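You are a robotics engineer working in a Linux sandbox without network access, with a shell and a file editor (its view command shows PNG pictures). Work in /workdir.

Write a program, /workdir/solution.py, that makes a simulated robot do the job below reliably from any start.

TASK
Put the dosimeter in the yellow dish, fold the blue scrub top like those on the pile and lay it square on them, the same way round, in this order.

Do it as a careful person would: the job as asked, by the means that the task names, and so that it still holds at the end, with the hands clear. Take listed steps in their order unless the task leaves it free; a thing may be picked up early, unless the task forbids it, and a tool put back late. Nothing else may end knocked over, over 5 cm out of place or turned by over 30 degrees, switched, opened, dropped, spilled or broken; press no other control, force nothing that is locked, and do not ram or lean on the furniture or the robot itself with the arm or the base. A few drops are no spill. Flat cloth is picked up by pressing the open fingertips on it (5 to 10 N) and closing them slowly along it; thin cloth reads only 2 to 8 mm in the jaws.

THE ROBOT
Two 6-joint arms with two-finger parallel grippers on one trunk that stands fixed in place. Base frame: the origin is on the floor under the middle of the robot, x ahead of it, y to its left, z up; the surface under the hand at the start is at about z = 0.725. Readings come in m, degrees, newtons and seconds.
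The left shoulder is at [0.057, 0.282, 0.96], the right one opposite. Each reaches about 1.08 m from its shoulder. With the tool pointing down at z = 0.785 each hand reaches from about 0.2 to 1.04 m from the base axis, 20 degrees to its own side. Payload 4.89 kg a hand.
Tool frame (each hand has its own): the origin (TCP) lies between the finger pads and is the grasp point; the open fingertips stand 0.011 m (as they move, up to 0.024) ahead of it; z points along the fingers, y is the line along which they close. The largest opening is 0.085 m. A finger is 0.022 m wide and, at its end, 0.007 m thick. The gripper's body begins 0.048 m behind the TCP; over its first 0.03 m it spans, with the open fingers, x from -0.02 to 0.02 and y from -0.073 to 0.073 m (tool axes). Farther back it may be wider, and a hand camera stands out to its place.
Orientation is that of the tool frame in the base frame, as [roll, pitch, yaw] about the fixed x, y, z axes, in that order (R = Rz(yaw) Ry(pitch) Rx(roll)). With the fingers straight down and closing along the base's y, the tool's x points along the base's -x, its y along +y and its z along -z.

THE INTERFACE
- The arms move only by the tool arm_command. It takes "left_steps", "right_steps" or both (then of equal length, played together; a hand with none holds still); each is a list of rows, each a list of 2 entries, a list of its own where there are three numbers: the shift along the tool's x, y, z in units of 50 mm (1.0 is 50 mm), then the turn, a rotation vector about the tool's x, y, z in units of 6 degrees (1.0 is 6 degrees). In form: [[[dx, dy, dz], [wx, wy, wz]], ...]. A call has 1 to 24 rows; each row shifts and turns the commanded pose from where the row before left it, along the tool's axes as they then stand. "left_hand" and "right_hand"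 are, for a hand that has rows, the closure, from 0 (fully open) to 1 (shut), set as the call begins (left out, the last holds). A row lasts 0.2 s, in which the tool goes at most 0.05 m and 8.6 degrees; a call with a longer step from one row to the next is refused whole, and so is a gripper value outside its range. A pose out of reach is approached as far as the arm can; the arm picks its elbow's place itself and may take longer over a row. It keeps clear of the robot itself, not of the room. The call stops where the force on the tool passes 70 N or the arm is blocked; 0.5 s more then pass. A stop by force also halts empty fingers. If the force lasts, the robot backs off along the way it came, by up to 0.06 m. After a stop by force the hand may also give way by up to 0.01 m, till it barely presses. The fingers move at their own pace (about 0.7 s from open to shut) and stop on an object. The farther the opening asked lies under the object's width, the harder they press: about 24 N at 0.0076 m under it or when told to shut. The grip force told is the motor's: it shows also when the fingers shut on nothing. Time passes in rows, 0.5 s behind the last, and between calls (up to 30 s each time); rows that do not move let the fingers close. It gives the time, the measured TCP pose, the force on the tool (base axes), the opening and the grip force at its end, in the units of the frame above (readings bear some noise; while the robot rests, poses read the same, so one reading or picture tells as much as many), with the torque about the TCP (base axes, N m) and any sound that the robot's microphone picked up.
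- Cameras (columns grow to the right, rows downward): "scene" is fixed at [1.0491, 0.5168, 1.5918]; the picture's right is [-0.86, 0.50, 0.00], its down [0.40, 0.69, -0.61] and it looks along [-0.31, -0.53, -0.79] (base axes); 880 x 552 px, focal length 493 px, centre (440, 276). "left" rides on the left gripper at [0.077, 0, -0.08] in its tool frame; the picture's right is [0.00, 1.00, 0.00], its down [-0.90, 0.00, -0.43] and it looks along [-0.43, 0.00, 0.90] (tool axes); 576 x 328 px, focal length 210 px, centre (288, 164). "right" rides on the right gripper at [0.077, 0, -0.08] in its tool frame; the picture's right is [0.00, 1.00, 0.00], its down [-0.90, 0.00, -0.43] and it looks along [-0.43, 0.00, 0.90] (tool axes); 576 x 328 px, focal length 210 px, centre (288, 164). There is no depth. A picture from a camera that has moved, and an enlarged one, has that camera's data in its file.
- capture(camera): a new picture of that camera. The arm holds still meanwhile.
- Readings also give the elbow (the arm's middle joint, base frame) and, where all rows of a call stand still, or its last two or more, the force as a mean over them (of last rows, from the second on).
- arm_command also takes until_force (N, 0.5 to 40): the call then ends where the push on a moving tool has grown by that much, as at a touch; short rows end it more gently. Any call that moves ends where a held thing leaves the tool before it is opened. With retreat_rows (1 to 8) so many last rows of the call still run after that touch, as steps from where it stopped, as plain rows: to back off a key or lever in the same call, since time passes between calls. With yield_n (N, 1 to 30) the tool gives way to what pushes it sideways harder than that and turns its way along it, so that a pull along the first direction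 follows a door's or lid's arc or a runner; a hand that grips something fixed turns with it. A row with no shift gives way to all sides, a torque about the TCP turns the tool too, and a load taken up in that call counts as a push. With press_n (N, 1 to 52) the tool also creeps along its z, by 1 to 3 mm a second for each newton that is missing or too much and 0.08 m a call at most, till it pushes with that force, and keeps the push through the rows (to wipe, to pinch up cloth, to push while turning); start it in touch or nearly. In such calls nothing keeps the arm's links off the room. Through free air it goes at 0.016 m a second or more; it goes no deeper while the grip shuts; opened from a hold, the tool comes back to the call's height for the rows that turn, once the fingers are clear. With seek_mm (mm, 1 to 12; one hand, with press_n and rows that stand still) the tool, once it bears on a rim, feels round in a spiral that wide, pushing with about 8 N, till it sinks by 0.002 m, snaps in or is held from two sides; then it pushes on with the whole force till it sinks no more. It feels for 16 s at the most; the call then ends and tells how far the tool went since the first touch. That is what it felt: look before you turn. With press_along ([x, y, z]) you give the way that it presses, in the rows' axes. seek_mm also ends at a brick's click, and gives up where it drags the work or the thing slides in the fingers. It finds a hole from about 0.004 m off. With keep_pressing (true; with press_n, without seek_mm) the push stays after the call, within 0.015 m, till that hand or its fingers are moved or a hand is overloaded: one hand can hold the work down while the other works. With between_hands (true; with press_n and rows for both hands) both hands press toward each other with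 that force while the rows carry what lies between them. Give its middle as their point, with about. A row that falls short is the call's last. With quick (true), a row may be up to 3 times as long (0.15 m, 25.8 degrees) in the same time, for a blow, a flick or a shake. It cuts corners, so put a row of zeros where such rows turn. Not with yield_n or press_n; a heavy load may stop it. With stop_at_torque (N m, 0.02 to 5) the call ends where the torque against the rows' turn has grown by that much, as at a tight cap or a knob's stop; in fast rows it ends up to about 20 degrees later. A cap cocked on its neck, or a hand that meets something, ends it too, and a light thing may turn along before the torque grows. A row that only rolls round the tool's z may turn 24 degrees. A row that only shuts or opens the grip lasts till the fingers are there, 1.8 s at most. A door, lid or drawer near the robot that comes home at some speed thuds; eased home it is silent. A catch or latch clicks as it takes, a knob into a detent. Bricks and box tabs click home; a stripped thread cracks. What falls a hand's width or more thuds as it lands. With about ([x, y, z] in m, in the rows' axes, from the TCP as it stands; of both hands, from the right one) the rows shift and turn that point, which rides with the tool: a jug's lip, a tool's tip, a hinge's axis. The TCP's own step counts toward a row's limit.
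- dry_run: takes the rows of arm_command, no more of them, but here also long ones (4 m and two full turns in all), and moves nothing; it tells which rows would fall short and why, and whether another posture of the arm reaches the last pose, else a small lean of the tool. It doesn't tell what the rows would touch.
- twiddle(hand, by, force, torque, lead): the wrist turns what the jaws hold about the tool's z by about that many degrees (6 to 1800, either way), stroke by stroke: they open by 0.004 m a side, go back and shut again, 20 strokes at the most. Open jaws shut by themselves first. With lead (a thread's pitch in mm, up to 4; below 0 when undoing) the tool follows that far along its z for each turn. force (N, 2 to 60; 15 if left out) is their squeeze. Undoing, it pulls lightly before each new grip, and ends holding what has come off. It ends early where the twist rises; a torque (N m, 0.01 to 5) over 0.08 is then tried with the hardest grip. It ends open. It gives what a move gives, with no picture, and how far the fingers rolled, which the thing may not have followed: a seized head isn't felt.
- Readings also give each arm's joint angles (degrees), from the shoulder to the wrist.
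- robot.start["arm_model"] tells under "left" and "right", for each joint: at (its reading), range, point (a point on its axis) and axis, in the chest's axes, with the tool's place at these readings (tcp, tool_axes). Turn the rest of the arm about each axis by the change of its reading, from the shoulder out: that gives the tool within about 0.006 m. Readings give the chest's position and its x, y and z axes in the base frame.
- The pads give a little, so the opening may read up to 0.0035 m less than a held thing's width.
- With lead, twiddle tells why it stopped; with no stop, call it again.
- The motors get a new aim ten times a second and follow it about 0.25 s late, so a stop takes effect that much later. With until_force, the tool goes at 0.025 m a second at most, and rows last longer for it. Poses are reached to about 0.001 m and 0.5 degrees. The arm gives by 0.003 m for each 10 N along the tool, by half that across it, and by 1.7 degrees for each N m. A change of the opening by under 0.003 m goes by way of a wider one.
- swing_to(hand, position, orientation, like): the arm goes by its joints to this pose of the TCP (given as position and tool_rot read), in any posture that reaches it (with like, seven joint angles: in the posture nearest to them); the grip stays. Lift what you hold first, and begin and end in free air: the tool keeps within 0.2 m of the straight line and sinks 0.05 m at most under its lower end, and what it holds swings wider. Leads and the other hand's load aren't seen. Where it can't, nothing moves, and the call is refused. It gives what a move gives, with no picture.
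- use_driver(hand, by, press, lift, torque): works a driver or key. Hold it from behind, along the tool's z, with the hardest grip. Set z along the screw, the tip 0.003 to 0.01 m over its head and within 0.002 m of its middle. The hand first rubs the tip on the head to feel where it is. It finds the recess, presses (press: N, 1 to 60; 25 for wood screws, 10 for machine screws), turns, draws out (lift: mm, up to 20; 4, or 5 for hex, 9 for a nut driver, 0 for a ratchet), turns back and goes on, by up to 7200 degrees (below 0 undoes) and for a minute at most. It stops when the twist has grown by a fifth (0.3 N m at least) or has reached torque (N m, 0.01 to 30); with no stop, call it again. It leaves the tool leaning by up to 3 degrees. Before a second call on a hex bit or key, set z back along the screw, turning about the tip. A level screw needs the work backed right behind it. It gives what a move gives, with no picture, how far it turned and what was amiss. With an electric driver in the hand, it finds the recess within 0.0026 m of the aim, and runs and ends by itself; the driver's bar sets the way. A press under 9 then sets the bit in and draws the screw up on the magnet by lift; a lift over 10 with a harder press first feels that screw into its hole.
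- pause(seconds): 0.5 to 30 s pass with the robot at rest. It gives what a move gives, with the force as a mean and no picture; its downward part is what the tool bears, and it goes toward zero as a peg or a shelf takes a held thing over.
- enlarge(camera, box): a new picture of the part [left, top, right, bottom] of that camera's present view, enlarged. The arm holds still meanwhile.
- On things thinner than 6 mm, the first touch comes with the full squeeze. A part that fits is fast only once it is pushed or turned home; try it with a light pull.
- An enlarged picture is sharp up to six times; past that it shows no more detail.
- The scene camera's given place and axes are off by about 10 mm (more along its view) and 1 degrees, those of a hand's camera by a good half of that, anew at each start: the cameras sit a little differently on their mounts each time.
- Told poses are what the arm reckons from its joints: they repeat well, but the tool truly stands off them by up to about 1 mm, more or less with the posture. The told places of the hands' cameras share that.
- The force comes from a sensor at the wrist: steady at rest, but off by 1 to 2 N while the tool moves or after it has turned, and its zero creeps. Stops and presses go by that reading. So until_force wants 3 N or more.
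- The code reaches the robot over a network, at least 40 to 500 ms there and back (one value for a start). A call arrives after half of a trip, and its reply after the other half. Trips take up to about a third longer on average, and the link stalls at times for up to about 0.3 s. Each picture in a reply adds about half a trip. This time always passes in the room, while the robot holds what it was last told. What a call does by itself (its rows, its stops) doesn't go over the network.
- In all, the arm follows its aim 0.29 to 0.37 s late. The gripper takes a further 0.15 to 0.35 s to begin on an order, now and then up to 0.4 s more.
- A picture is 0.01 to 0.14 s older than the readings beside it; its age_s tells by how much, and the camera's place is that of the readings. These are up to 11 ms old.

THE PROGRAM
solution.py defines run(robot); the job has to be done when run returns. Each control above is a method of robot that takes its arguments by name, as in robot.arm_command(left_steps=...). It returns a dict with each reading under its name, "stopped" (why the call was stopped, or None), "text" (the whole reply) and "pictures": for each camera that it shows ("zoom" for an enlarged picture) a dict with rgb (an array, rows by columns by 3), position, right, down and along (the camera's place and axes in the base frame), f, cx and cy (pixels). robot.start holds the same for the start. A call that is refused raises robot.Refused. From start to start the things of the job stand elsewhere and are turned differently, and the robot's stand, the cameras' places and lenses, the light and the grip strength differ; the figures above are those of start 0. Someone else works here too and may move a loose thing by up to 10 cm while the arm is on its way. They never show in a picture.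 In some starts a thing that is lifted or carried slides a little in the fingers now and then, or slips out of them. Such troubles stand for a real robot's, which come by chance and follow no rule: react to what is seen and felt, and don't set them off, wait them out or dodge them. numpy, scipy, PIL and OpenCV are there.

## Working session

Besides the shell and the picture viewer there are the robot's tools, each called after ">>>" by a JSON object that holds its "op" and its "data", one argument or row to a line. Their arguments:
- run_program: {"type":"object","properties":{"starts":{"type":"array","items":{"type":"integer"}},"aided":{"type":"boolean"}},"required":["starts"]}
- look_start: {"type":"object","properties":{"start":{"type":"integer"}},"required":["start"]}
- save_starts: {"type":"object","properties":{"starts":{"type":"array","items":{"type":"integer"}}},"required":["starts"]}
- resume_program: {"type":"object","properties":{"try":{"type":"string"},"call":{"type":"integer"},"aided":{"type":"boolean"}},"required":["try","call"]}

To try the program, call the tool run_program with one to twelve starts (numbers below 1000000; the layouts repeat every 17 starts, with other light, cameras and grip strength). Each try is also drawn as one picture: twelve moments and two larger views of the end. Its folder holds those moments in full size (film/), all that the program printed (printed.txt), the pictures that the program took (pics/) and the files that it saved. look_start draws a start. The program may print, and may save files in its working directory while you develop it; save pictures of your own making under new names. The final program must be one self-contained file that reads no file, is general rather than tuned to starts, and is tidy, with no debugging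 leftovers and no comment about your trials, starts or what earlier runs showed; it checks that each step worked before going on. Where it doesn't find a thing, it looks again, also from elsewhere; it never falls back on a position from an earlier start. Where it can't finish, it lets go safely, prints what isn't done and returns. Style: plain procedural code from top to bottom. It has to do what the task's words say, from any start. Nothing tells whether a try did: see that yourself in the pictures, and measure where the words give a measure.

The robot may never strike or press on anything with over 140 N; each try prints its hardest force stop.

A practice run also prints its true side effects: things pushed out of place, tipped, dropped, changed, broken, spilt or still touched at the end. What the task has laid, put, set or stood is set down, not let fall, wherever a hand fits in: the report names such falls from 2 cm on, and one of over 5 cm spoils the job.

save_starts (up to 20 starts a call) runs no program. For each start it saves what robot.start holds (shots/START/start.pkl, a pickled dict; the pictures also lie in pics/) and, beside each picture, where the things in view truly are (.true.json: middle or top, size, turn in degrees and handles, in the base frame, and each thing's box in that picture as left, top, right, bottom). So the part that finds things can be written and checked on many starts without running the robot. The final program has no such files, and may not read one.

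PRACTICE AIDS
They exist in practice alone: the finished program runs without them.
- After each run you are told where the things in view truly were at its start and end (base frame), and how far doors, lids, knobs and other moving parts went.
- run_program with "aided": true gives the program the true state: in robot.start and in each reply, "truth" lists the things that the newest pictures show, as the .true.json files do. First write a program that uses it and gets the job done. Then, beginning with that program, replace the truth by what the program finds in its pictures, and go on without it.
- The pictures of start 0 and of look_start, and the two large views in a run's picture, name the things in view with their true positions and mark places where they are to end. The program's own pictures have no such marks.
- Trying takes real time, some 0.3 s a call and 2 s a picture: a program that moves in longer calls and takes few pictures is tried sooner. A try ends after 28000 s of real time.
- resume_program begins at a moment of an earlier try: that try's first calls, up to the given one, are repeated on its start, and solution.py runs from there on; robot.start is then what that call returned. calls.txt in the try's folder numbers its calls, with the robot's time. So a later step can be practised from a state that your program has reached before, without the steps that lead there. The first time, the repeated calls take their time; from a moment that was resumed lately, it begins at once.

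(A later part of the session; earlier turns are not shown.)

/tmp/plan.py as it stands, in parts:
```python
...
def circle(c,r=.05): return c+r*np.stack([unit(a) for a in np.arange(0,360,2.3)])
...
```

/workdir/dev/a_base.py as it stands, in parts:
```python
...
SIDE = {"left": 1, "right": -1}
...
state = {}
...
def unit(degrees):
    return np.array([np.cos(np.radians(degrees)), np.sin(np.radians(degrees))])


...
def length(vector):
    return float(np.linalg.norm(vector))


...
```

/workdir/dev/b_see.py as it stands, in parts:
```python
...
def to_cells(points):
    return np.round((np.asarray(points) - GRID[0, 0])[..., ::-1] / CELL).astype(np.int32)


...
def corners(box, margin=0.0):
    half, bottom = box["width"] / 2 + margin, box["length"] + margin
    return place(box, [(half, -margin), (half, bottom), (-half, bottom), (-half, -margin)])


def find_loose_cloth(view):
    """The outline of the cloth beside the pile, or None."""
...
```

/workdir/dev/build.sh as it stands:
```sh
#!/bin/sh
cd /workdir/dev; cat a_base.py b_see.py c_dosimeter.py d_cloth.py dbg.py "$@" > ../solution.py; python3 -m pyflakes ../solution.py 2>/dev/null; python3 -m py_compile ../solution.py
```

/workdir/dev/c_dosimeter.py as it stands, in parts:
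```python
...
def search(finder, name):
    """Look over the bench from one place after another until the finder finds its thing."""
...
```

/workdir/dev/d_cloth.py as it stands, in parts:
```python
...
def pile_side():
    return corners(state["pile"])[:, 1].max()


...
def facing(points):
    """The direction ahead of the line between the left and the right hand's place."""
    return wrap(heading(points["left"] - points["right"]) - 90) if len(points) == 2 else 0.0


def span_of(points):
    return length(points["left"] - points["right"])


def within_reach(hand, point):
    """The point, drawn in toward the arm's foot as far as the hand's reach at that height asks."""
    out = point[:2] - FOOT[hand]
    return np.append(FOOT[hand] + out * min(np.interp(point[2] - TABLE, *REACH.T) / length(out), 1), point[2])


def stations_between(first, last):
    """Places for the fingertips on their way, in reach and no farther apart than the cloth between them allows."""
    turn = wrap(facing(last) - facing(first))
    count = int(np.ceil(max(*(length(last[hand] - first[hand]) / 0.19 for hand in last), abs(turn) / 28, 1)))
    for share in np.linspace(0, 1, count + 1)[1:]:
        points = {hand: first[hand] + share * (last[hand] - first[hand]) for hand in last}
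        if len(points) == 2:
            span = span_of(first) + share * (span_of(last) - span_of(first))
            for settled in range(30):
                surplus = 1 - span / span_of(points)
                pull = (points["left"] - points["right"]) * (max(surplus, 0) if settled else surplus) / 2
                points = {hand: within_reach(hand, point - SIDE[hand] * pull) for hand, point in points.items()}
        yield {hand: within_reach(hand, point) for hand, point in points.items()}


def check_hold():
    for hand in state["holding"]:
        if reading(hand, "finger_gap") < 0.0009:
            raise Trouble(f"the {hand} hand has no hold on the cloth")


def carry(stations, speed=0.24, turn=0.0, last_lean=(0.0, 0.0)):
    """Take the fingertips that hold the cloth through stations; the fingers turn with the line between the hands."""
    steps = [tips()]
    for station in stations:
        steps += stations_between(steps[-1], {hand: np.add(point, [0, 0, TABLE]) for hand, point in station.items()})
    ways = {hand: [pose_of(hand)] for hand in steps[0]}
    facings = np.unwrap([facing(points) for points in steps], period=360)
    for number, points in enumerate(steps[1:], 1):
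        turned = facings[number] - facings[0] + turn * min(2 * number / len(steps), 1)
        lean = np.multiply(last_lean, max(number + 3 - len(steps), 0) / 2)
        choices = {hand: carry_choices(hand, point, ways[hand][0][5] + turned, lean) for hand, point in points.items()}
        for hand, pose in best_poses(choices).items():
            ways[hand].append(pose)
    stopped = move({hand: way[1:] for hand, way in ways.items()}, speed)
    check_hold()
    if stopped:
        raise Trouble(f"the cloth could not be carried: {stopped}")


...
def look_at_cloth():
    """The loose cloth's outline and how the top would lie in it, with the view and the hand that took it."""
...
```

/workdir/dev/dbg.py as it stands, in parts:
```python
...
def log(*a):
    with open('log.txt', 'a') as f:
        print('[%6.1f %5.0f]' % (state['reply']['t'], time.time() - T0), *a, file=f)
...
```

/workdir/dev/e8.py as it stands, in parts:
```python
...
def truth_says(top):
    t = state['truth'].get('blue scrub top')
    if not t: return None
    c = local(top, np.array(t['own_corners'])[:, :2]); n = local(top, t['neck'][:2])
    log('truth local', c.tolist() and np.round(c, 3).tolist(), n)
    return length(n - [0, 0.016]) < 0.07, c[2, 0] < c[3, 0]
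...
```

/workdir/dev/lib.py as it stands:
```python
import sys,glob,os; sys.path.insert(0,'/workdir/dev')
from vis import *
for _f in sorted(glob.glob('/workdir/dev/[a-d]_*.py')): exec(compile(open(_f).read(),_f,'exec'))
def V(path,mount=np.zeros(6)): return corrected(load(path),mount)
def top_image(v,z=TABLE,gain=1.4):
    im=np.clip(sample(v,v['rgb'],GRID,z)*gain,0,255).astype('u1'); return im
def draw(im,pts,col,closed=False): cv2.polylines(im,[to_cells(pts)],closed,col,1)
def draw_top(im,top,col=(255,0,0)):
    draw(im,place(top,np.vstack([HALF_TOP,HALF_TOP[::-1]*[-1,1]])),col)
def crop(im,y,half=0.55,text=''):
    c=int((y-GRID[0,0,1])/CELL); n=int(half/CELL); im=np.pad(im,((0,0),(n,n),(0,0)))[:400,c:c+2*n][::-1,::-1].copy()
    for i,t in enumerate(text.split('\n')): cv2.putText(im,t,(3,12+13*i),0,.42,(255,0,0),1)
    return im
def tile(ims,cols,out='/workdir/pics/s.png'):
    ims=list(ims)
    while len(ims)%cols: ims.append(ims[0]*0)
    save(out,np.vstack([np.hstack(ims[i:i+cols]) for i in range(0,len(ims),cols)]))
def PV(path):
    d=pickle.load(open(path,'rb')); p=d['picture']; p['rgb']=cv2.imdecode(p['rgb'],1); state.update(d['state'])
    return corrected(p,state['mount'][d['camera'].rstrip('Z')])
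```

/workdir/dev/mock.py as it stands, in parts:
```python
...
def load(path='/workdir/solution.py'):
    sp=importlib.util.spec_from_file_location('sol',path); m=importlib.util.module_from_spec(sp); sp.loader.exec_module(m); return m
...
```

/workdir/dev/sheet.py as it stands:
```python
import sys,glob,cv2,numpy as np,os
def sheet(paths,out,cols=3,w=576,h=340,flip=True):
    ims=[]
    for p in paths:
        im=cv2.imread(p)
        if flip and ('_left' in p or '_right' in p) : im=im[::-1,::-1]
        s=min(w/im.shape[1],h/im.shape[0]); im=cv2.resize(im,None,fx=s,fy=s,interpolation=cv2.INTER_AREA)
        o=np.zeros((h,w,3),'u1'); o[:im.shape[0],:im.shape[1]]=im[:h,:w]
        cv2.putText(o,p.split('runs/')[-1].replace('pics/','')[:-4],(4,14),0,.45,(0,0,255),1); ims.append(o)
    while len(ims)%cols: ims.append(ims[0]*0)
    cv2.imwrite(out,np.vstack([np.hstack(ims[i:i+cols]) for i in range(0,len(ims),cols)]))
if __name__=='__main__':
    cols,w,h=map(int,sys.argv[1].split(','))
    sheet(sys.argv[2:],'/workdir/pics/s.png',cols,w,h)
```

```bash
cd /workdir && python3 - <<'EOF'
p='dev/d_cloth.py'; s=open(p).read()
a=s.index('def stations_between'); b=s.index('def check_hold')
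s=s[:a]+'''def stations_between(first, last):
    """Places for the fingertips on their way, in reach and no farther apart than the cloth between them allows."""
    turn = facing(last) - facing(first)
    count = int(np.ceil(max(*(length(last[hand] - first[hand]) / 0.19 for hand in last), abs(turn) / 28, 1)))
    for share in np.linspace(0, 1, count + 1)[1:]:
        points = {hand: first[hand] + share * (last[hand] - first[hand]) for hand in last}
        if len(points) == 2:
            middle, span = sum(points.values()) / 2, span_of(first) + share * (span_of(last) - span_of(first))
            for hand, point in points.items():
                point[:2] = middle[:2] + span / 2 * unit(facing(first) + share * turn + 90 * SIDE[hand])
            for _ in range(30):
                pull = (points["left"] - points["right"]) * max(1 - span / span_of(points), 0) / 2
                points = {hand: within_reach(hand, point - SIDE[hand] * pull) for hand, point in points.items()}
        yield {hand: within_reach(hand, point) for hand, point in points.items()}


'''+s[b:]
s=s.replace('return length(points["left"] - points["right"])','return length(points["left"][:2] - points["right"][:2])')
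s=s.replace('''    facings = np.unwrap([facing(points) for points in steps], period=360)
''','').replace('facings[number] - facings[0]','facing(points) - facing(steps[0])')
open(p,'w').write(s)
EOF
dev/build.sh e8.py
(python3 dev/mock3.py 0 1 3 5 7 > /tmp/o1 2>&1 &  python3 dev/mock3.py 8 11 12 14 16 > /tmp/o2 2>&1; wait); cat /tmp/o1 /tmp/o2 | cut -c1-200;  python3 dev/mock3.py 5; grep 'call\|>>' /tmp/mk/log.txt | cut -c1-200 | sed 's/F\[[^]]*\]//g' | tail -62
```

```text
== layout 0 xe 0.61 ps -0.07
  UNREACH 33 right (3, [0.92, -0.17, 1.24, 28.73, 42.5, 178.55], {'spare': 0.054, 'bend': -41.829, 'roll': -168.424, 'joints': [[0.921, -0.166, 1.237], [0.815, -0.322, 1.388], [0.731, -0.318, 1.334], 
  t 195.20000000000007
== layout 1 xe 0.61 ps -0.06
  t 192.00000000000009
== layout 3 xe 0.56 ps -0.14
  t 188.60000000000002
== layout 5 xe 0.61 ps -0.05
  t 194.8000000000001
== layout 7 xe 0.56 ps -0.31
  t 190.40000000000003
== layout 8 xe 0.56 ps 0.00
  t 189.2000000000001
== layout 11 xe 0.66 ps -0.03
{'left': array([ 0.982,  0.431,  0.748,  2.052,  5.638, 70.   ])}
  FAIL hang1 OutOfReach('the right hand cannot reach [0.98 0.13 0.72]') [896, 844]
  t 176.2000000000001
== layout 12 xe 0.56 ps 0.06
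  t 192.40000000000012
== layout 14 xe 0.61 ps 0.02
  t 193.60000000000014
== layout 16 xe 0.56 ps 0.07
  t 195.0000000000001
== layout 5 xe 0.61 ps -0.05
  t 194.8000000000001
[  37.6     1] call14 6r 2.2s l [0.632, 0.298, 0.747, 0, 0, -37]  g0.0320 r [0.924, 0.068, 0.75, 30, 2, 3]  g0.0320  
[  39.0     1] call15 2r 1.4s l [0.632, 0.298, 0.747, 0, 0, -37]  g0.0040 r [0.924, 0.068, 0.75, 30, 2, 3]  g0.0040 {'press_n': 7} 
[  42.6     1] call16 13r 3.6s l [0.704, 0.402, 1.422, 18, 0, -90]  g0.0040 r [0.7, 0.015, 1.419, 30, 20, -50]  g0.0040 {'quick': True} 
[  48.4     1] call18 24r 5.8s l [0.696, 0.402, 0.843, 0, 0, -90]  g0.0040 r [0.696, 0.022, 0.843, 0, 0, -50]  g0.0040  
[  50.0     1] call19 3r 1.6s l [0.645, 0.402, 0.762, 0, 0, -90]  g0.0040 r [0.645, 0.022, 0.762, 0, 0, -50]  g0.0040  
[  52.8     2] call20 9r 2.8s l [0.627, 0.403, 0.902, 0, 0, -90]  g0.0320 r [0.631, 0.011, 0.902, 0, 0, -50]  g0.0320  
[  55.2     2] call21 7r 2.4s l [0.61, 0.372, 1.265, 0, 0, 0]  g0.0320 r [0.42, -0.42, 1.085, 0, 0, 0]  g0.0320 {'quick': True} 
[  55.2     2] >> pinch {'left': [array([0.921, 0.412]), 180], 'right': [array([0.921, 0.012]), 180]} 0.032
[  57.8     2] call22 8r 2.6s l [0.89, 0.412, 0.877, 0, 0, -90]  g0.0320 r [0.891, -0.008, 0.879, 6, 17, 70]  g0.0320 {'quick': True} 
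[  60.0     2] call23 6r 2.2s l [0.921, 0.412, 0.747, 0, 0, -90]  g0.0320 r [0.919, 0.006, 0.749, 6, 17, 70]  g0.0320  
[  61.4     2] call24 2r 1.4s l [0.921, 0.412, 0.747, 0, 0, -90]  g0.0040 r [0.919, 0.006, 0.749, 6, 17, 70]  g0.0040 {'press_n': 7} 
[  65.4     2] call25 15r 4.0s l [0.54, 0.422, 1.177, 0, 0, -90]  g0.0040 r [0.54, 0.022, 1.177, 0, 0, 70]  g0.0040  
[  69.6     2] call27 16r 4.2s l [0.977, 0.422, 0.762, 6, 0, -90]  g0.0040 r [0.97, 0.017, 0.763, 27, 13, 70]  g0.0040  
[  72.4     2] call28 9r 2.8s l [0.955, 0.422, 0.902, 6, 0, -90]  g0.0320 r [0.936, 0.001, 0.898, 27, 13, 70]  g0.0320  
[  75.2     2] call29 9r 2.8s l [0.61, 0.372, 1.265, 0, 0, 0]  g0.0320 r [0.42, -0.42, 1.085, 0, 0, 0]  g0.0320 {'quick': True} 
[  75.2     2] >> lay_on_pile {'origin': array([0.62 , 0.222]), 'heading': 180} 0.365
[  75.2     2] >> pinch {'left': [array([0.961, 0.082]), 270], 'right': [array([0.715, 0.082]), 270]} 0.046 [0, -15, 15, -30, 30, -45, 45] 190
[  78.6     2] call30 12r 3.4s l [0.928, 0.093, 0.879, 12, 0, -180]  g0.0460 r [0.686, 0.064, 0.879, 12, 0, 0]  g0.0460 {'quick': True} 
[  80.8     2] call31 6r 2.2s l [0.956, 0.082, 0.749, 12, 0, -180]  g0.0460 r [0.71, 0.082, 0.749, 12, 0, 0]  g0.0460  
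[  82.2     2] call32 2r 1.4s l [0.956, 0.082, 0.749, 12, 0, -180]  g0.0040 r [0.71, 0.082, 0.749, 12, 0, 0]  g0.0040 {'press_n': 7} 
[  88.0     3] call33 24r 5.8s l [0.947, 0.198, 1.272, 37, -36, -172]  g0.0040 r [0.712, 0.143, 1.277, 26, 22, 8]  g0.0040  
[  93.8     3] call34 24r 5.8s l [0.796, 0.087, 1.297, 22, -10, -53]  g0.0040 r [0.937, -0.118, 1.29, 45, 16, 127]  g0.0040  
[  96.8     3] call35 10r 3.0s l [0.762, -0.081, 1.304, 29, -21, -2]  g0.0040 r [0.998, -0.104, 1.298, 68, 23, 178]  g0.0040  
[ 102.6     4] call37 24r 5.8s l [0.765, -0.154, 0.916, 12, -17, -2]  g0.0040 r [1.007, -0.172, 0.917, 23, 9, 158]  g0.0040  
[ 105.0     4] call38 7r 2.4s l [0.773, -0.052, 0.803, -1, -40, -2]  g0.0040 r [1.009, -0.078, 0.81, 26, 7, 178]  g0.0040  
[ 107.8     4] call40 9r 2.8s l [0.759, -0.017, 0.933, -1, -40, -2]  g0.0320 r [0.975, -0.088, 0.946, 26, 7, 178]  g0.0320  
[ 111.4     4] call41 13r 3.6s l [0.61, 0.372, 1.265, 0, 0, 0]  g0.0320 r [0.42, -0.42, 1.085, 0, 0, 0]  g0.0320 {'quick': True} 
[ 111.4     4] >> pinch {'left': [array([0.632, 0.298]), -127.0], 'right': [array([0.935, 0.069]), -127.0]} 0.032
[ 114.2     4] call42 9r 2.8s l [0.602, 0.304, 0.877, 0, 0, -37]  g0.0320 r [0.898, 0.054, 0.88, 30, 2, 3]  g0.0320 {'quick': True} 
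[ 116.4     4] call43 6r 2.2s l [0.632, 0.298, 0.747, 0, 0, -37]  g0.0320 r [0.924, 0.068, 0.75, 30, 2, 3]  g0.0320  
[ 117.8     4] call44 2r 1.4s l [0.632, 0.298, 0.747, 0, 0, -37]  g0.0040 r [0.924, 0.068, 0.75, 30, 2, 3]  g0.0040 {'press_n': 7} 
[ 121.6     4] call45 14r 3.8s l [0.845, 0.403, 1.417, 42, -1, -90]  g0.0040 r [0.843, 0.013, 1.414, 53, 29, -50]  g0.0040 {'quick': True} 
[ 127.4     4] call47 24r 5.8s l [0.875, 0.402, 0.843, 0, 0, -90]  g0.0040 r [0.872, 0.02, 0.843, 9, 5, -50]  g0.0040  
[ 129.0     4] call48 3r 1.6s l [0.926, 0.402, 0.762, 0, 0, -90]  g0.0040 r [0.92, 0.019, 0.762, 16, 8, -50]  g0.0040  
[ 131.8     4] call49 9r 2.8s l [0.908, 0.403, 0.902, 0, 0, -90]  g0.0320 r [0.893, 0.005, 0.9, 16, 8, -50]  g0.0320  
[ 134.6     4] call50 9r 2.8s l [0.61, 0.372, 1.265, 0, 0, 0]  g0.0320 r [0.42, -0.42, 1.085, 0, 0, 0]  g0.0320 {'quick': True} 
[ 134.6     4] >> pinch {'left': [array([0.65 , 0.412]), 0], 'right': [array([0.65 , 0.012]), 0]} 0.032
[ 137.0     4] call51 7r 2.4s l [0.62, 0.413, 0.877, 0, 0, -90]  g0.0320 r [0.625, -0.006, 0.877, 0, 0, 90]  g0.0320 {'quick': True} 
[ 139.2     4] call52 6r 2.2s l [0.65, 0.412, 0.747, 0, 0, -90]  g0.0320 r [0.65, 0.012, 0.747, 0, 0, 90]  g0.0320  
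[ 140.6     4] call53 2r 1.4s l [0.65, 0.412, 0.747, 0, 0, -90]  g0.0040 r [0.65, 0.012, 0.747, 0, 0, 90]  g0.0040 {'press_n': 7} 
[ 145.2     5] call54 18r 4.6s l [1.027, 0.419, 1.172, 42, 0, -92]  g0.0040 r [1.011, 0.011, 1.168, 60, 27, 88]  g0.0040  
[ 149.8     5] call56 18r 4.6s l [0.63, 0.422, 0.762, 0, 0, -90]  g0.0040 r [0.63, 0.022, 0.762, 0, 0, 90]  g0.0040  
[ 152.6     5] call57 9r 2.8s l [0.612, 0.422, 0.902, 0, 0, -90]  g0.0320 r [0.616, 0.011, 0.902, 0, 0, 90]  g0.0320  
[ 155.0     5] call58 7r 2.4s l [0.61, 0.372, 1.265, 0, 0, 0]  g0.0320 r [0.42, -0.42, 1.085, 0, 0, 0]  g0.0320 {'quick': True} 
[ 155.0     5] >> lay_on_pile {'origin': array([0.99 , 0.222]), 'heading': 0} 0.365
[ 155.0     5] >> pinch {'left': [array([0.649, 0.082]), 90], 'right': [array([0.895, 0.082]), 90]} 0.046 [0, -15, 15, -30, 30, -45, 45] 0
[ 157.8     5] call59 9r 2.8s l [0.618, 0.097, 0.879, 12, 0, 0]  g0.0460 r [0.862, 0.066, 0.879, 18, 0, 0]  g0.0460 {'quick': True} 
[ 160.0     5] call60 6r 2.2s l [0.644, 0.082, 0.749, 12, 0, 0]  g0.0460 r [0.888, 0.082, 0.749, 18, 0, 0]  g0.0460  
[ 161.4     5] call61 2r 1.4s l [0.644, 0.082, 0.749, 12, 0, 0]  g0.0040 r [0.888, 0.082, 0.749, 18, 0, 0]  g0.0040 {'press_n': 7} 
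[ 167.2     6] call62 24r 5.8s l [0.729, -0.183, 1.293, 41, -38, -2]  g0.0040 r [0.971, -0.205, 1.297, 49, 11, -2]  g0.0040  
[ 168.8     6] call63 3r 1.6s l [0.75, -0.273, 1.293, 55, -55, -2]  g0.0040 r [0.993, -0.299, 1.303, 54, 7, -2]  g0.0040  
[ 174.6     6] call65 24r 5.8s l [0.764, -0.173, 0.957, 14, -12, -2]  g0.0040 r [1.006, -0.188, 0.958, 23, 6, -2]  g0.0040  
[ 177.2     6] call66 8r 2.6s l [0.749, -0.309, 0.81, 43, -3, -2]  g0.0040 r [1.006, -0.333, 0.804, 13, 41, -2]  g0.0040  
[ 180.0     6] call68 9r 2.8s l [0.71, -0.294, 0.939, 43, -3, -2]  g0.0320 r [0.979, -0.361, 0.933, 13, 41, -2]  g0.0320  
[ 183.0     6] call69 10r 3.0s l [0.42, 0.42, 1.085, 0, 0, 0]  g0.0850 r [0.819, -0.215, 1.151, 4, 3, 0]  g0.0850 {'quick': True} 
[ 183.0     6] >> pinch {'right': [array([ 0.914, -0.294]), 88.0]} 0.06
[ 184.8     6] call74 4r 1.8s r [0.883, -0.298, 0.919, 0, 0, -2]  g0.0600 {'quick': True} 
[ 187.0     6] call75 6r 2.2s r [0.914, -0.294, 0.789, 0, 0, -2]  g0.0600  
[ 188.4     6] call76 2r 1.4s r [0.914, -0.294, 0.789, 0, 0, -2]  g0.0040 {'press_n': 7} 
[ 190.2     6] call77 4r 1.8s r [0.912, -0.344, 0.806, 0, 0, -2]  g0.0040  
[ 193.0     6] call78 9r 2.8s r [0.894, -0.345, 0.946, 0, 0, -2]  g0.0320  
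[ 194.8     6] call79 4r 1.8s l [0.42, 0.42, 1.085, 0, 0, 0]  g0.0850 r [0.819, -0.215, 1.151, 4, 3, 0]  g0.0850 {'quick': True} 
```

>>> {"op": "run_program", "data": {
  "starts": [1,5,8,12,3,18],
  "aided": true
}}

```text
start 1: the program ran to its end; ended at 256 s after 124 calls; force stops 0; side effects: none; picture: runs/011_start1/film.png
truly, at the start (base frame, m): dosimeter middle [0.769, 0.104, 0.733], turned 138.0 degrees; dosimeter dish top [0.819, -0.467, 0.729], turned -87.0 degrees; blue scrub top middle [0.869, 0.298, 0.764], its own corners (two of the hem, then the upper outer ends) [[0.744, 0.341, 0.727], [0.823, 0.317, 0.727], [0.856, 0.23, 0.726], [0.788, 0.419, 0.726]], the middle of its top edge [0.99, 0.289, 0.727], 14% lying open; folded blue scrub top middle [0.854, -0.203, 0.754], turned -88.0 degrees; folded blue scrub top middle [0.86, -0.198, 0.734], turned -91.0 degrees
truly, at the end (base frame, m): dosimeter middle [0.82, -0.467, 0.737], turned 99.0 degrees; dosimeter dish top [0.819, -0.467, 0.729], turned -87.0 degrees; blue scrub top middle [0.791, -0.208, 0.783], its own corners (two of the hem, then the upper outer ends) [[0.867, -0.205, 0.794], [0.757, -0.225, 0.787], [0.806, -0.16, 0.772], [0.884, -0.215, 0.79]], the middle of its top edge [0.961, -0.297, 0.771], 25% lying open; folded blue scrub top middle [0.854, -0.203, 0.754], turned -88.0 degrees; folded blue scrub top middle [0.86, -0.198, 0.734], turned -91.0 degrees

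start 5: the program ran to its end; ended at 154 s after 100 calls; force stops 0; side effects: scrub top is still touched; picture: runs/011_start5/film.png
truly, at the start (base frame, m): dosimeter middle [0.744, 0.053, 0.733], turned 151.0 degrees; dosimeter dish top [0.778, -0.438, 0.729], turned -76.0 degrees; blue scrub top middle [0.879, 0.447, 0.764], its own corners (two of the hem, then the upper outer ends) [[0.747, 0.452, 0.727], [0.829, 0.452, 0.727], [0.887, 0.378, 0.726], [0.767, 0.54, 0.726]], the middle of its top edge [0.998, 0.474, 0.727], 14% lying open; yellow dish middle [0.778, -0.438, 0.736], turned -76.0 degrees; folded blue scrub top middle [0.927, -0.194, 0.754], turned -92.0 degrees; folded blue scrub top middle [0.932, -0.193, 0.734], turned -95.0 degrees
truly, at the end (base frame, m): dosimeter middle [0.778, -0.437, 0.737], turned 115.0 degrees; dosimeter dish top [0.778, -0.438, 0.729], turned -76.0 degrees; blue scrub top middle [0.771, 0.225, 0.74], its own corners (two of the hem, then the upper outer ends) [[0.751, 0.074, 0.726], [0.628, 0.379, 0.728], [0.781, 0.438, 0.728], [0.767, 0.053, 0.73]], the middle of its top edge [0.711, 0.242, 0.733], 34% lying open; folded blue scrub top middle [0.932, -0.193, 0.734], turned -95.0 degrees; folded blue scrub top middle [0.927, -0.194, 0.754], turned -92.0 degrees
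 {hand} hand has no hold on the cloth")
<run_path>.Trouble: the right hand has no hold on the cloth

start 8: the program ran to its end; ended at 148 s after 90 calls; force stops 0; side effects: scrub top is still touched; picture: runs/011_start8/film.png
truly, at the start (base frame, m): dosimeter middle [0.675, 0.074, 0.733], turned 89.0 degrees; dosimeter dish top [0.697, -0.382, 0.729], turned -93.0 degrees; blue scrub top middle [0.892, 0.46, 0.764], its own corners (two of the hem, then the upper outer ends) [[0.768, 0.506, 0.727], [0.846, 0.48, 0.727], [0.877, 0.392, 0.726], [0.814, 0.583, 0.726]], the middle of its top edge [1.013, 0.448, 0.727], 14% lying open; folded blue scrub top middle [0.793, -0.143, 0.754], turned -89.0 degrees; folded blue scrub top middle [0.798, -0.138, 0.734], turned -91.0 degrees
truly, at the end (base frame, m): dosimeter middle [0.697, -0.381, 0.737], turned 54.0 degrees; dosimeter dish top [0.697, -0.382, 0.729], turned -93.0 degrees; blue scrub top middle [0.812, 0.442, 1.029], its own corners (two of the hem, then the upper outer ends) [[0.847, 0.553, 0.801], [0.894, 0.436, 0.727], [0.746, 0.387, 0.86], [0.797, 0.518, 1.259]], the middle of its top edge [0.766, 0.477, 1.226], 10% lying open
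 {hand} hand has no hold on the cloth")
<run_path>.Trouble: the right hand has no hold on the cloth

start 12: the program ran to its end; ended at 143 s after 94 calls; force stops 0; side effects: scrub top is still touched; picture: runs/011_start12/film.png
truly, at the start (base frame, m): dosimeter middle [0.747, 0.132, 0.733], turned -19.0 degrees; dosimeter dish top [0.766, -0.356, 0.729], turned -57.0 degrees; blue scrub top middle [0.792, 0.503, 0.764], its own corners (two of the hem, then the upper outer ends) [[0.663, 0.535, 0.727], [0.744, 0.517, 0.727], [0.785, 0.434, 0.726], [0.701, 0.616, 0.726]], the middle of its top edge [0.913, 0.504, 0.727], 14% lying open; folded blue scrub top middle [0.833, -0.094, 0.754], turned -95.0 degrees; folded blue scrub top middle [0.838, -0.097, 0.734], turned -98.0 degrees
truly, at the end (base frame, m): dosimeter middle [0.767, -0.357, 0.737], turned -53.0 degrees; dosimeter dish top [0.766, -0.356, 0.729], turned -57.0 degrees; blue scrub top middle [0.905, 0.458, 0.733], its own corners (two of the hem, then the upper outer ends) [[0.983, 0.881, 0.728], [0.754, 0.548, 0.736], [0.881, 0.17, 0.728], [0.671, 0.566, 0.736]], the middle of its top edge [0.831, 0.238, 0.728], 43% lying open; folded blue scrub top middle [0.838, -0.097, 0.734], turned -98.0 degrees; folded blue scrub top middle [0.833, -0.094, 0.754], turned -95.0 degrees
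ot reach {np.round(point, 2)}")
<run_path>.OutOfReach: the right hand cannot reach [0.79 0.2  1.45]

start 3: the program ran to its end; ended at 214 s after 122 calls; force stops 0; side effects: none; picture: runs/011_start3/film.png
truly, at the start (base frame, m): dosimeter middle [0.783, -0.059, 0.733], turned 4.0 degrees; dosimeter dish top [0.789, -0.549, 0.729], turned -114.0 degrees; blue scrub top middle [0.799, 0.213, 0.764], its own corners (two of the hem, then the upper outer ends) [[0.705, 0.307, 0.727], [0.765, 0.251, 0.727], [0.757, 0.158, 0.726], [0.78, 0.357, 0.726]], the middle of its top edge [0.903, 0.152, 0.727], 14% lying open; folded blue scrub top middle [0.82, -0.289, 0.754], turned -92.0 degrees; folded blue scrub top middle [0.825, -0.288, 0.734], turned -94.0 degrees
truly, at the end (base frame, m): dosimeter middle [0.789, -0.548, 0.737], turned -32.0 degrees; dosimeter dish top [0.789, -0.549, 0.729], turned -114.0 degrees; blue scrub top middle [0.853, -0.306, 0.783], its own corners (two of the hem, then the upper outer ends) [[0.923, -0.256, 0.794], [0.882, -0.213, 0.793], [0.973, -0.2, 0.778], [0.719, -0.167, 0.765]], the middle of its top edge [0.988, -0.296, 0.793], 26% lying open; folded blue scrub top middle [0.82, -0.289, 0.754], turned -91.0 degrees; folded blue scrub top middle [0.825, -0.288, 0.734], turned -94.0 degrees

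start 18: the program ran to its end; ended at 238 s after 124 calls; force stops 0; side effects: none; picture: runs/011_start18/film.png
truly, at the start (base frame, m): dosimeter middle [0.769, 0.104, 0.733], turned 138.0 degrees; dosimeter dish top [0.819, -0.467, 0.729], turned -87.0 degrees; blue scrub top middle [0.869, 0.298, 0.764], its own corners (two of the hem, then the upper outer ends) [[0.744, 0.341, 0.727], [0.823, 0.317, 0.727], [0.856, 0.23, 0.726], [0.788, 0.419, 0.726]], the middle of its top edge [0.99, 0.289, 0.727], 14% lying open
truly, at the end (base frame, m): dosimeter middle [0.82, -0.466, 0.737], turned 99.0 degrees; dosimeter dish top [0.819, -0.467, 0.729], turned -87.0 degrees; blue scrub top middle [0.789, -0.2, 0.783], its own corners (two of the hem, then the upper outer ends) [[0.663, -0.283, 0.731], [0.72, -0.104, 0.766], [0.793, -0.174, 0.765], [0.868, -0.125, 0.776]], the middle of its top edge [0.911, -0.303, 0.806], 24% lying open; folded blue scrub top middle [0.854, -0.203, 0.754], turned -88.0 degrees; folded blue scrub top middle [0.86, -0.198, 0.734], turned -91.0 degrees
```

```bash
cd /workdir; cat > dev/tops.py <<'EOF'
"""tops.py cols[,skip] rundir...: all views from above with fits"""
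exec(open('/workdir/dev/lib.py').read())
import re,time
ims=[]; cols,skip=(list(map(int,sys.argv[1].split(',')))+[0])[:2]
for d in sys.argv[2:]:
    txt=open(d+'/log.txt').read()
    for m in list(re.finditer(r'>> look_at_cloth.*?pic(\d+) (left|right)',txt,re.S))[skip:]:
        v=PV(d+'/v%03d_%s.pkl'%(int(m[1]),m[2])); im=top_image(v); o=find_loose_cloth(v); t=d.split('/')[-1]+' '+m[1]
        g=cv2.GaussianBlur(im.astype('f4'),(0,0),1.0); im=np.clip(g+1.5*(g-cv2.GaussianBlur(g,(0,0),4)),0,255).astype('u1')
        r=re.search(r"<< look_at_cloth \{'origin': array\(\[ *([-\d.]+) *, *([-\d.]+) *\]\), 'heading': ([-\d.]+).*?'score': ([-\d.]+)",txt[m.end():])
        if r:
            top={'origin':np.array([float(r[1]),float(r[2])]),'heading':float(r[3])}; t+=' %s h%.0f'%(r[4],top['heading'])
            if float(r[4])>.5: draw_top(im,top)
        draw(im,corners(state['pile']),(0,255,0),True)
        tr=state['truth'].get('blue scrub top')
        if tr:
            for i,c in enumerate(tr['own_corners']+[tr['neck']]): cv2.circle(im,tuple(to_cells(c[:2])),3,[(255,0,0),(255,140,0),(255,255,0),(255,255,255),(255,0,255)][i],-1)
        g=re.search(r'call\d+ [^\n]*press_n|>> look_at_cloth',txt[m.end():])
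        if g:
            for q in re.findall(r' [lr] \[([-\d.]+), ([-\d.]+).*? g([-\d.]+)',g[0]):
                c=tuple(to_cells(np.array(q[:2],float))); cv2.drawMarker(im,c,(0,0,0),0,9); t+=' g%.1f'%(1000*float(q[2]))
        ims.append(crop(im,pile_side()+.36,.48)[30:360].copy())
        for i,l in enumerate(t.split('\n')): cv2.putText(ims[-1],l,(3,12+13*i),0,.45,(200,0,0),1)
tile(ims,cols)
EOF
python3 dev/tops.py 4,1 runs/011_start{1,18,5,8,12,3}; cp pics/s.png pics/a.png; python3 dev/sheet.py 4,480,300 $(for s in 1 18 3; do ls runs/011_start$s/pics/*.png | tail -n +55 | grep 'scene\|zoom' | tail -n 8; done)
```

```text
(no output)
```

View /workdir/pics/a.png

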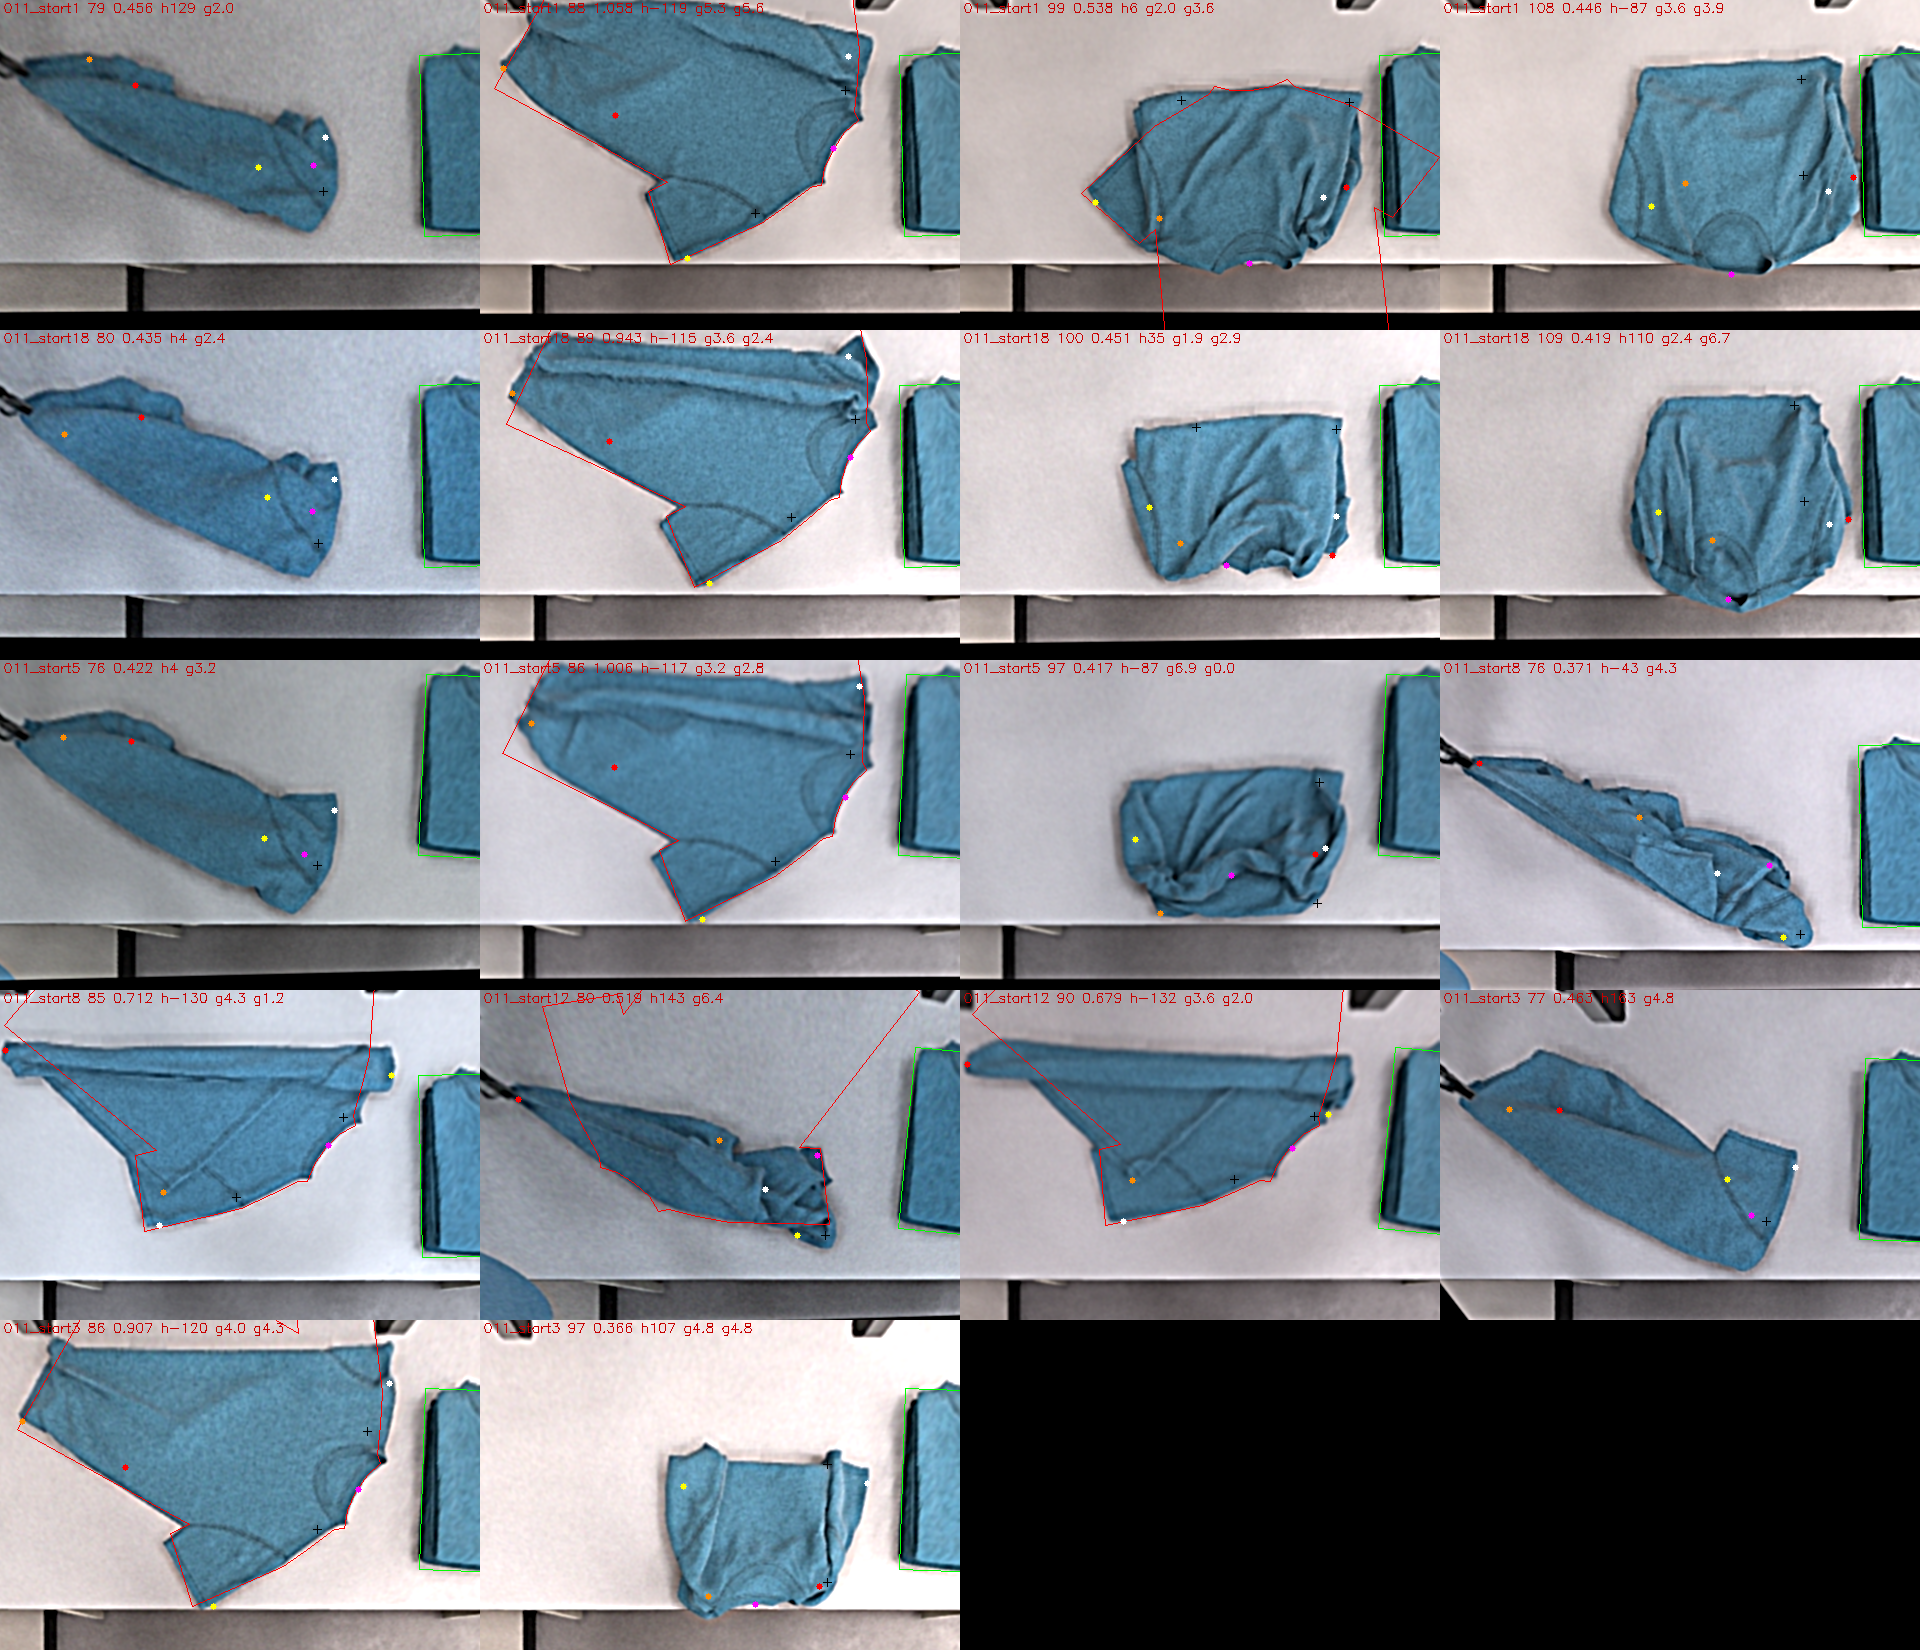

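View /workdir/pics/s.png

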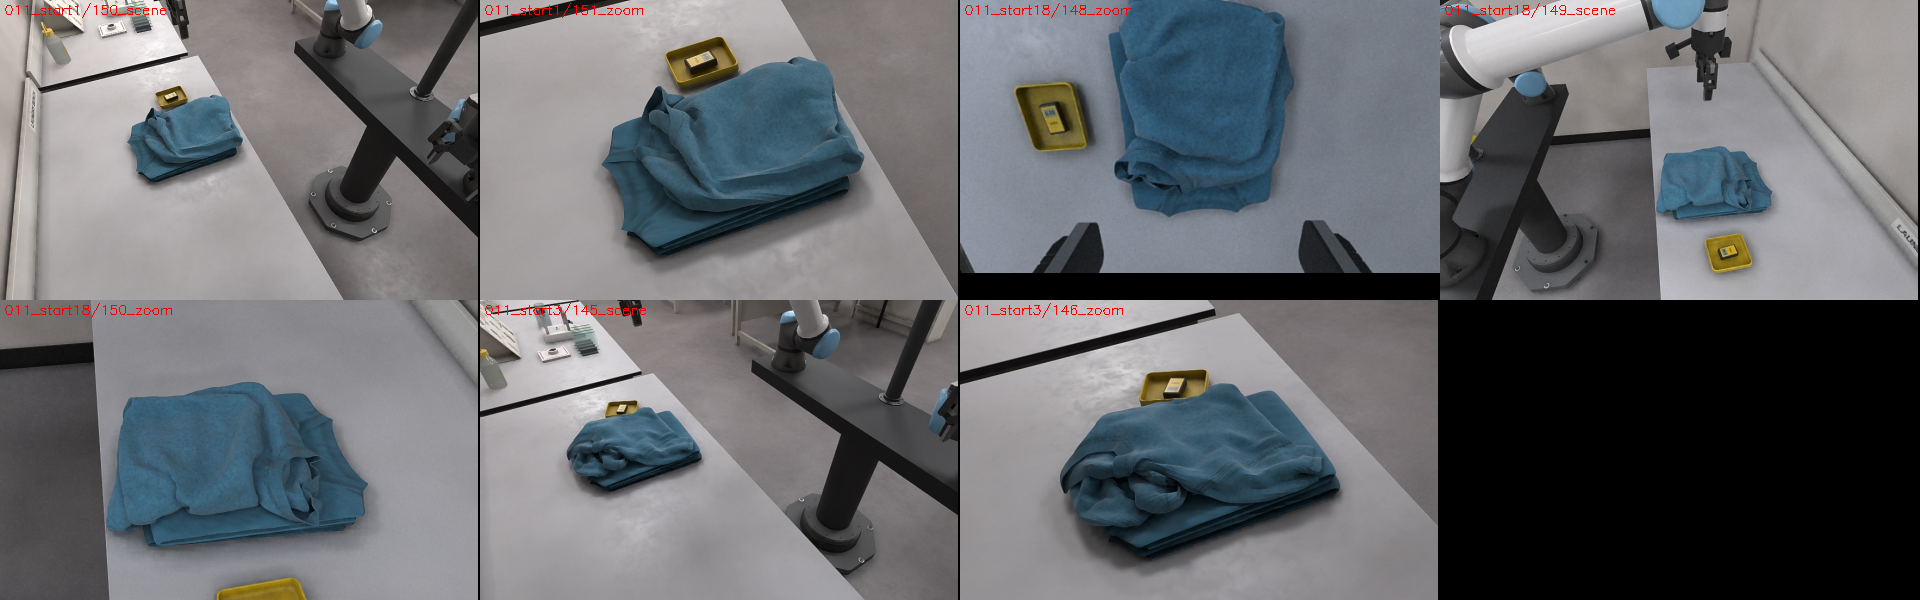

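```bash
cd /workdir && sed -n '/>> fold_hem_under\|faces_up/,$p' runs/011_start3/log.txt | grep 'call\|pic\|>> pinch' | sed 's/F\[[^]]*\]//g' | cut -c1-210; cat > dev/pk.py <<'EOF'
"""pk.py cols,w,h pkl...: contact sheet of saved views"""
import sys,pickle,cv2,numpy as np
cols,w,h=map(int,sys.argv[1].split(',')); ims=[]
for p in sys.argv[2:]:
    d=pickle.load(open(p,'rb')); im=cv2.imdecode(d['picture']['rgb'],1)[...,::-1]
    if 'scene' not in d['camera']: im=im[::-1,::-1]
    im=np.clip((im/255.)**.85*1.35*255,0,255).astype('u1')
    s=min(w/im.shape[1],h/im.shape[0]); im=cv2.resize(im,None,fx=s,fy=s,interpolation=cv2.INTER_AREA)
    o=np.zeros((h,w,3),'u1'); o[:im.shape[0],:im.shape[1]]=im[:h,:w]
    cv2.putText(o,p.split('runs/')[-1][:-4],(4,14),0,.45,(0,0,255),1); ims.append(o)
while len(ims)%cols: ims.append(ims[0]*0)
cv2.imwrite('/workdir/pics/s.png',np.vstack([np.hstack(ims[i:i+cols]) for i in range(0,len(ims),cols)]))
EOF
python3 dev/pk.py 4,480,300 runs/011_start3/v09[2-9]* runs/011_start3/v1* $(ls runs/011_start1/v1[12]*)
```

```text
[ 133.1   952] pic87 leftZ
[ 133.1   952] >> pinch {'left': [array([0.723, 0.06 ]), -119.611], 'right': [array([ 0.919, -0.041]), -119.611]} 0.032
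[ 136.5   955] call88 8r 3.4s l [0.694, 0.076, 0.878, 5, -3, -29]  g0.0316 r [0.888, -0.051, 0.878, 10, -6, -30]  g0.0319 {'quick': True} 
[ 138.5   964] call89 6r 2.0s l [0.721, 0.06, 0.751, 5, -3, -29]  g0.0319 r [0.916, -0.039, 0.752, 11, -6, -30]  g0.0324  
[ 144.5  1038] call90 2r 6.0s l [0.721, 0.06, 0.752, 5, -3, -29]  g0.0040 r [0.917, -0.039, 0.752, 11, -6, -30]  g0.0043 {'press_n': 7} 
[ 148.9  1089] call91 13r 4.4s l [0.602, 0.24, 1.462, 17, -6, -93]  g0.0036 r [0.604, 0.01, 1.451, 27, 23, -93]  g0.0029 {'quick': True} 
[ 148.9  1092] pic92 scene ([[0.607, 0.023, 0.812], [0.602, 0.254, 0.79], [0.565, 0.232, 1.207], [0.597, -0.02, 1.182]], [0.587, 0.134, 1.433], 0.09, 1.453)
[ 156.0  1153] call93 24r 7.1s l [0.721, 0.242, 0.913, 0, 0, -94]  g0.0036 r [0.721, 0.021, 0.906, 0, 0, -94]  g0.0024  
[ 158.0  1174] call94 6r 2.0s l [0.598, 0.242, 0.763, 0, 0, -94]  g0.0036 r [0.598, 0.022, 0.763, 1, 0, -94]  g0.0024  
[ 161.7  1215] call95 9r 3.7s l [0.581, 0.248, 0.903, 0, 0, -94]  g0.0316 r [0.584, 0.011, 0.902, 1, 0, -94]  g0.0316  
[ 164.8  1220] call96 7r 3.1s r [0.421, -0.419, 1.088, 0, 0, 0]  g0.0848 l [0.58, 0.279, 1.265, 9, 0, 0]  g0.0852 {'quick': True} 
[ 164.8  1221] pic97 left ([[0.607, 0.015, 0.728], [0.586, 0.238, 0.727], [0.806, 0.289, 0.736], [0.811, -0.079, 0.726]], [0.57, 0.143, 0.729], 0.31, 0.774)
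[ 164.8  1222] >> pinch {'left': [array([0.849, 0.   ]), 270], 'right': [array([0.613, 0.   ]), 270]} 0.046 [0, -15, 15, -30, 30, -45, 45] 190
[ 168.8  1227] call98 12r 4.0s l [0.823, 0.013, 0.878, 0, 0, -180]  g0.0460 r [0.589, -0.019, 0.876, 0, 0, 0]  g0.0460 {'quick': True} 
[ 170.8  1242] call99 6r 2.0s l [0.85, 0.0, 0.749, 0, 0, -180]  g0.0460 r [0.614, 0.002, 0.754, 0, 1, 0]  g0.0475  
[ 174.6  1296] call100 2r 3.8s l [0.85, -0.001, 0.751, 0, 0, -180]  g0.0048 r [0.614, 0.001, 0.76, 0, 0, 0]  g0.0048 {'press_n': 7} 
[ 180.9  1367] call101 24r 6.3s l [0.818, 0.114, 1.278, 22, -9, -129]  g0.0048 r [0.675, -0.074, 1.28, 5, 3, 51]  g0.0043  
[ 185.9  1421] call102 21r 5.0s l [0.672, -0.173, 1.302, 26, -25, -1]  g0.0043 r [0.902, -0.196, 1.3, 35, 9, 148]  g0.0043  
[ 185.9  1424] pic103 scene ([[0.949, -0.176, 1.252], [0.935, -0.11, 0.872], [0.979, -0.199, 0.804], [0.714, -0.165, 1.225]], [1.0, -0.19, 1.175], 0.1, 1.318)
[ 192.3  1506] call104 24r 6.4s l [0.677, -0.167, 0.834, 3, -24, -1]  g0.0043 r [0.913, -0.18, 0.837, 5, -19, 149]  g0.0043  
[ 193.9  1531] call105 3r 1.6s l [0.678, -0.146, 0.803, 3, -44, -1]  g0.0043 r [0.912, -0.159, 0.809, 10, -37, 149]  g0.0043  
[ 193.9  1534] pic106 scene ([[0.937, -0.208, 0.786], [0.898, -0.165, 0.773], [0.976, -0.196, 0.776], [0.718, -0.168, 0.765]], [0.988, -0.278, 0.79], 0.22, 0.832)
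[ 197.2  1561] call107 9r 3.3s l [0.662, -0.106, 0.931, 3, -44, -1]  g0.0324 r [0.888, -0.141, 0.94, 10, -37, 149]  g0.0324  
[ 200.4  1569] call108 12r 3.2s l [0.42, 0.42, 1.086, 0, 0, 0]  g0.0852 r [0.763, -0.294, 1.163, -4, 1, 0]  g0.0848 {'quick': True} 
[ 200.4  1570] pic109 right ([[0.937, -0.21, 0.789], [0.898, -0.167, 0.779], [0.976, -0.196, 0.776], [0.718, -0.167, 0.765]], [0.991, -0.277, 0.789], 0.23, 0.832)
[ 200.4  1571] pic110 rightZ
[ 200.4  1573] pic111 scene ([[0.937, -0.21, 0.789], [0.898, -0.167, 0.779], [0.976, -0.196, 0.776], [0.718, -0.167, 0.765]], [0.991, -0.277, 0.789], 0.23, 0.832)
[ 200.4  1575] pic112 sceneZ
[ 200.4  1575] >> pinch {'right': [array([ 0.804, -0.389]), 88.045]} 0.06
[ 203.0  1578] call113 4r 2.6s r [0.774, -0.39, 0.92, 0, 0, -2]  g0.0600 {'quick': True} 
[ 205.0  1591] call114 6r 2.0s r [0.805, -0.389, 0.791, 0, 0, -2]  g0.0604  
[ 207.0  1620] call115 2r 2.0s r [0.805, -0.388, 0.793, 0, 0, -2]  g0.0029 {'press_n': 7} 
[ 208.6  1643] call116 4r 1.6s r [0.801, -0.439, 0.803, 0, 0, -2]  g0.0029  
[ 211.6  1664] call117 9r 3.0s r [0.783, -0.439, 0.942, 0, 0, -2]  g0.0319  
[ 213.4  1666] call118 4r 1.8s l [0.42, 0.42, 1.085, 0, 0, 0]  g0.0852 r [0.761, -0.293, 1.163, -4, 0, 0]  g0.0848 {'quick': True} 
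[ 213.4  1667] pic119 right ([[0.923, -0.256, 0.794], [0.882, -0.213, 0.793], [0.973, -0.2, 0.778], [0.719, -0.167, 0.765]], [0.988, -0.296, 0.793], 0.26, 0.829)
[ 213.4  1667] pic120 rightZ
[ 213.4  1668] pic121 scene ([[0.923, -0.256, 0.794], [0.882, -0.213, 0.793], [0.973, -0.2, 0.778], [0.719, -0.167, 0.765]], [0.988, -0.296, 0.793], 0.26, 0.829)
[ 213.4  1669] pic122 sceneZ
```

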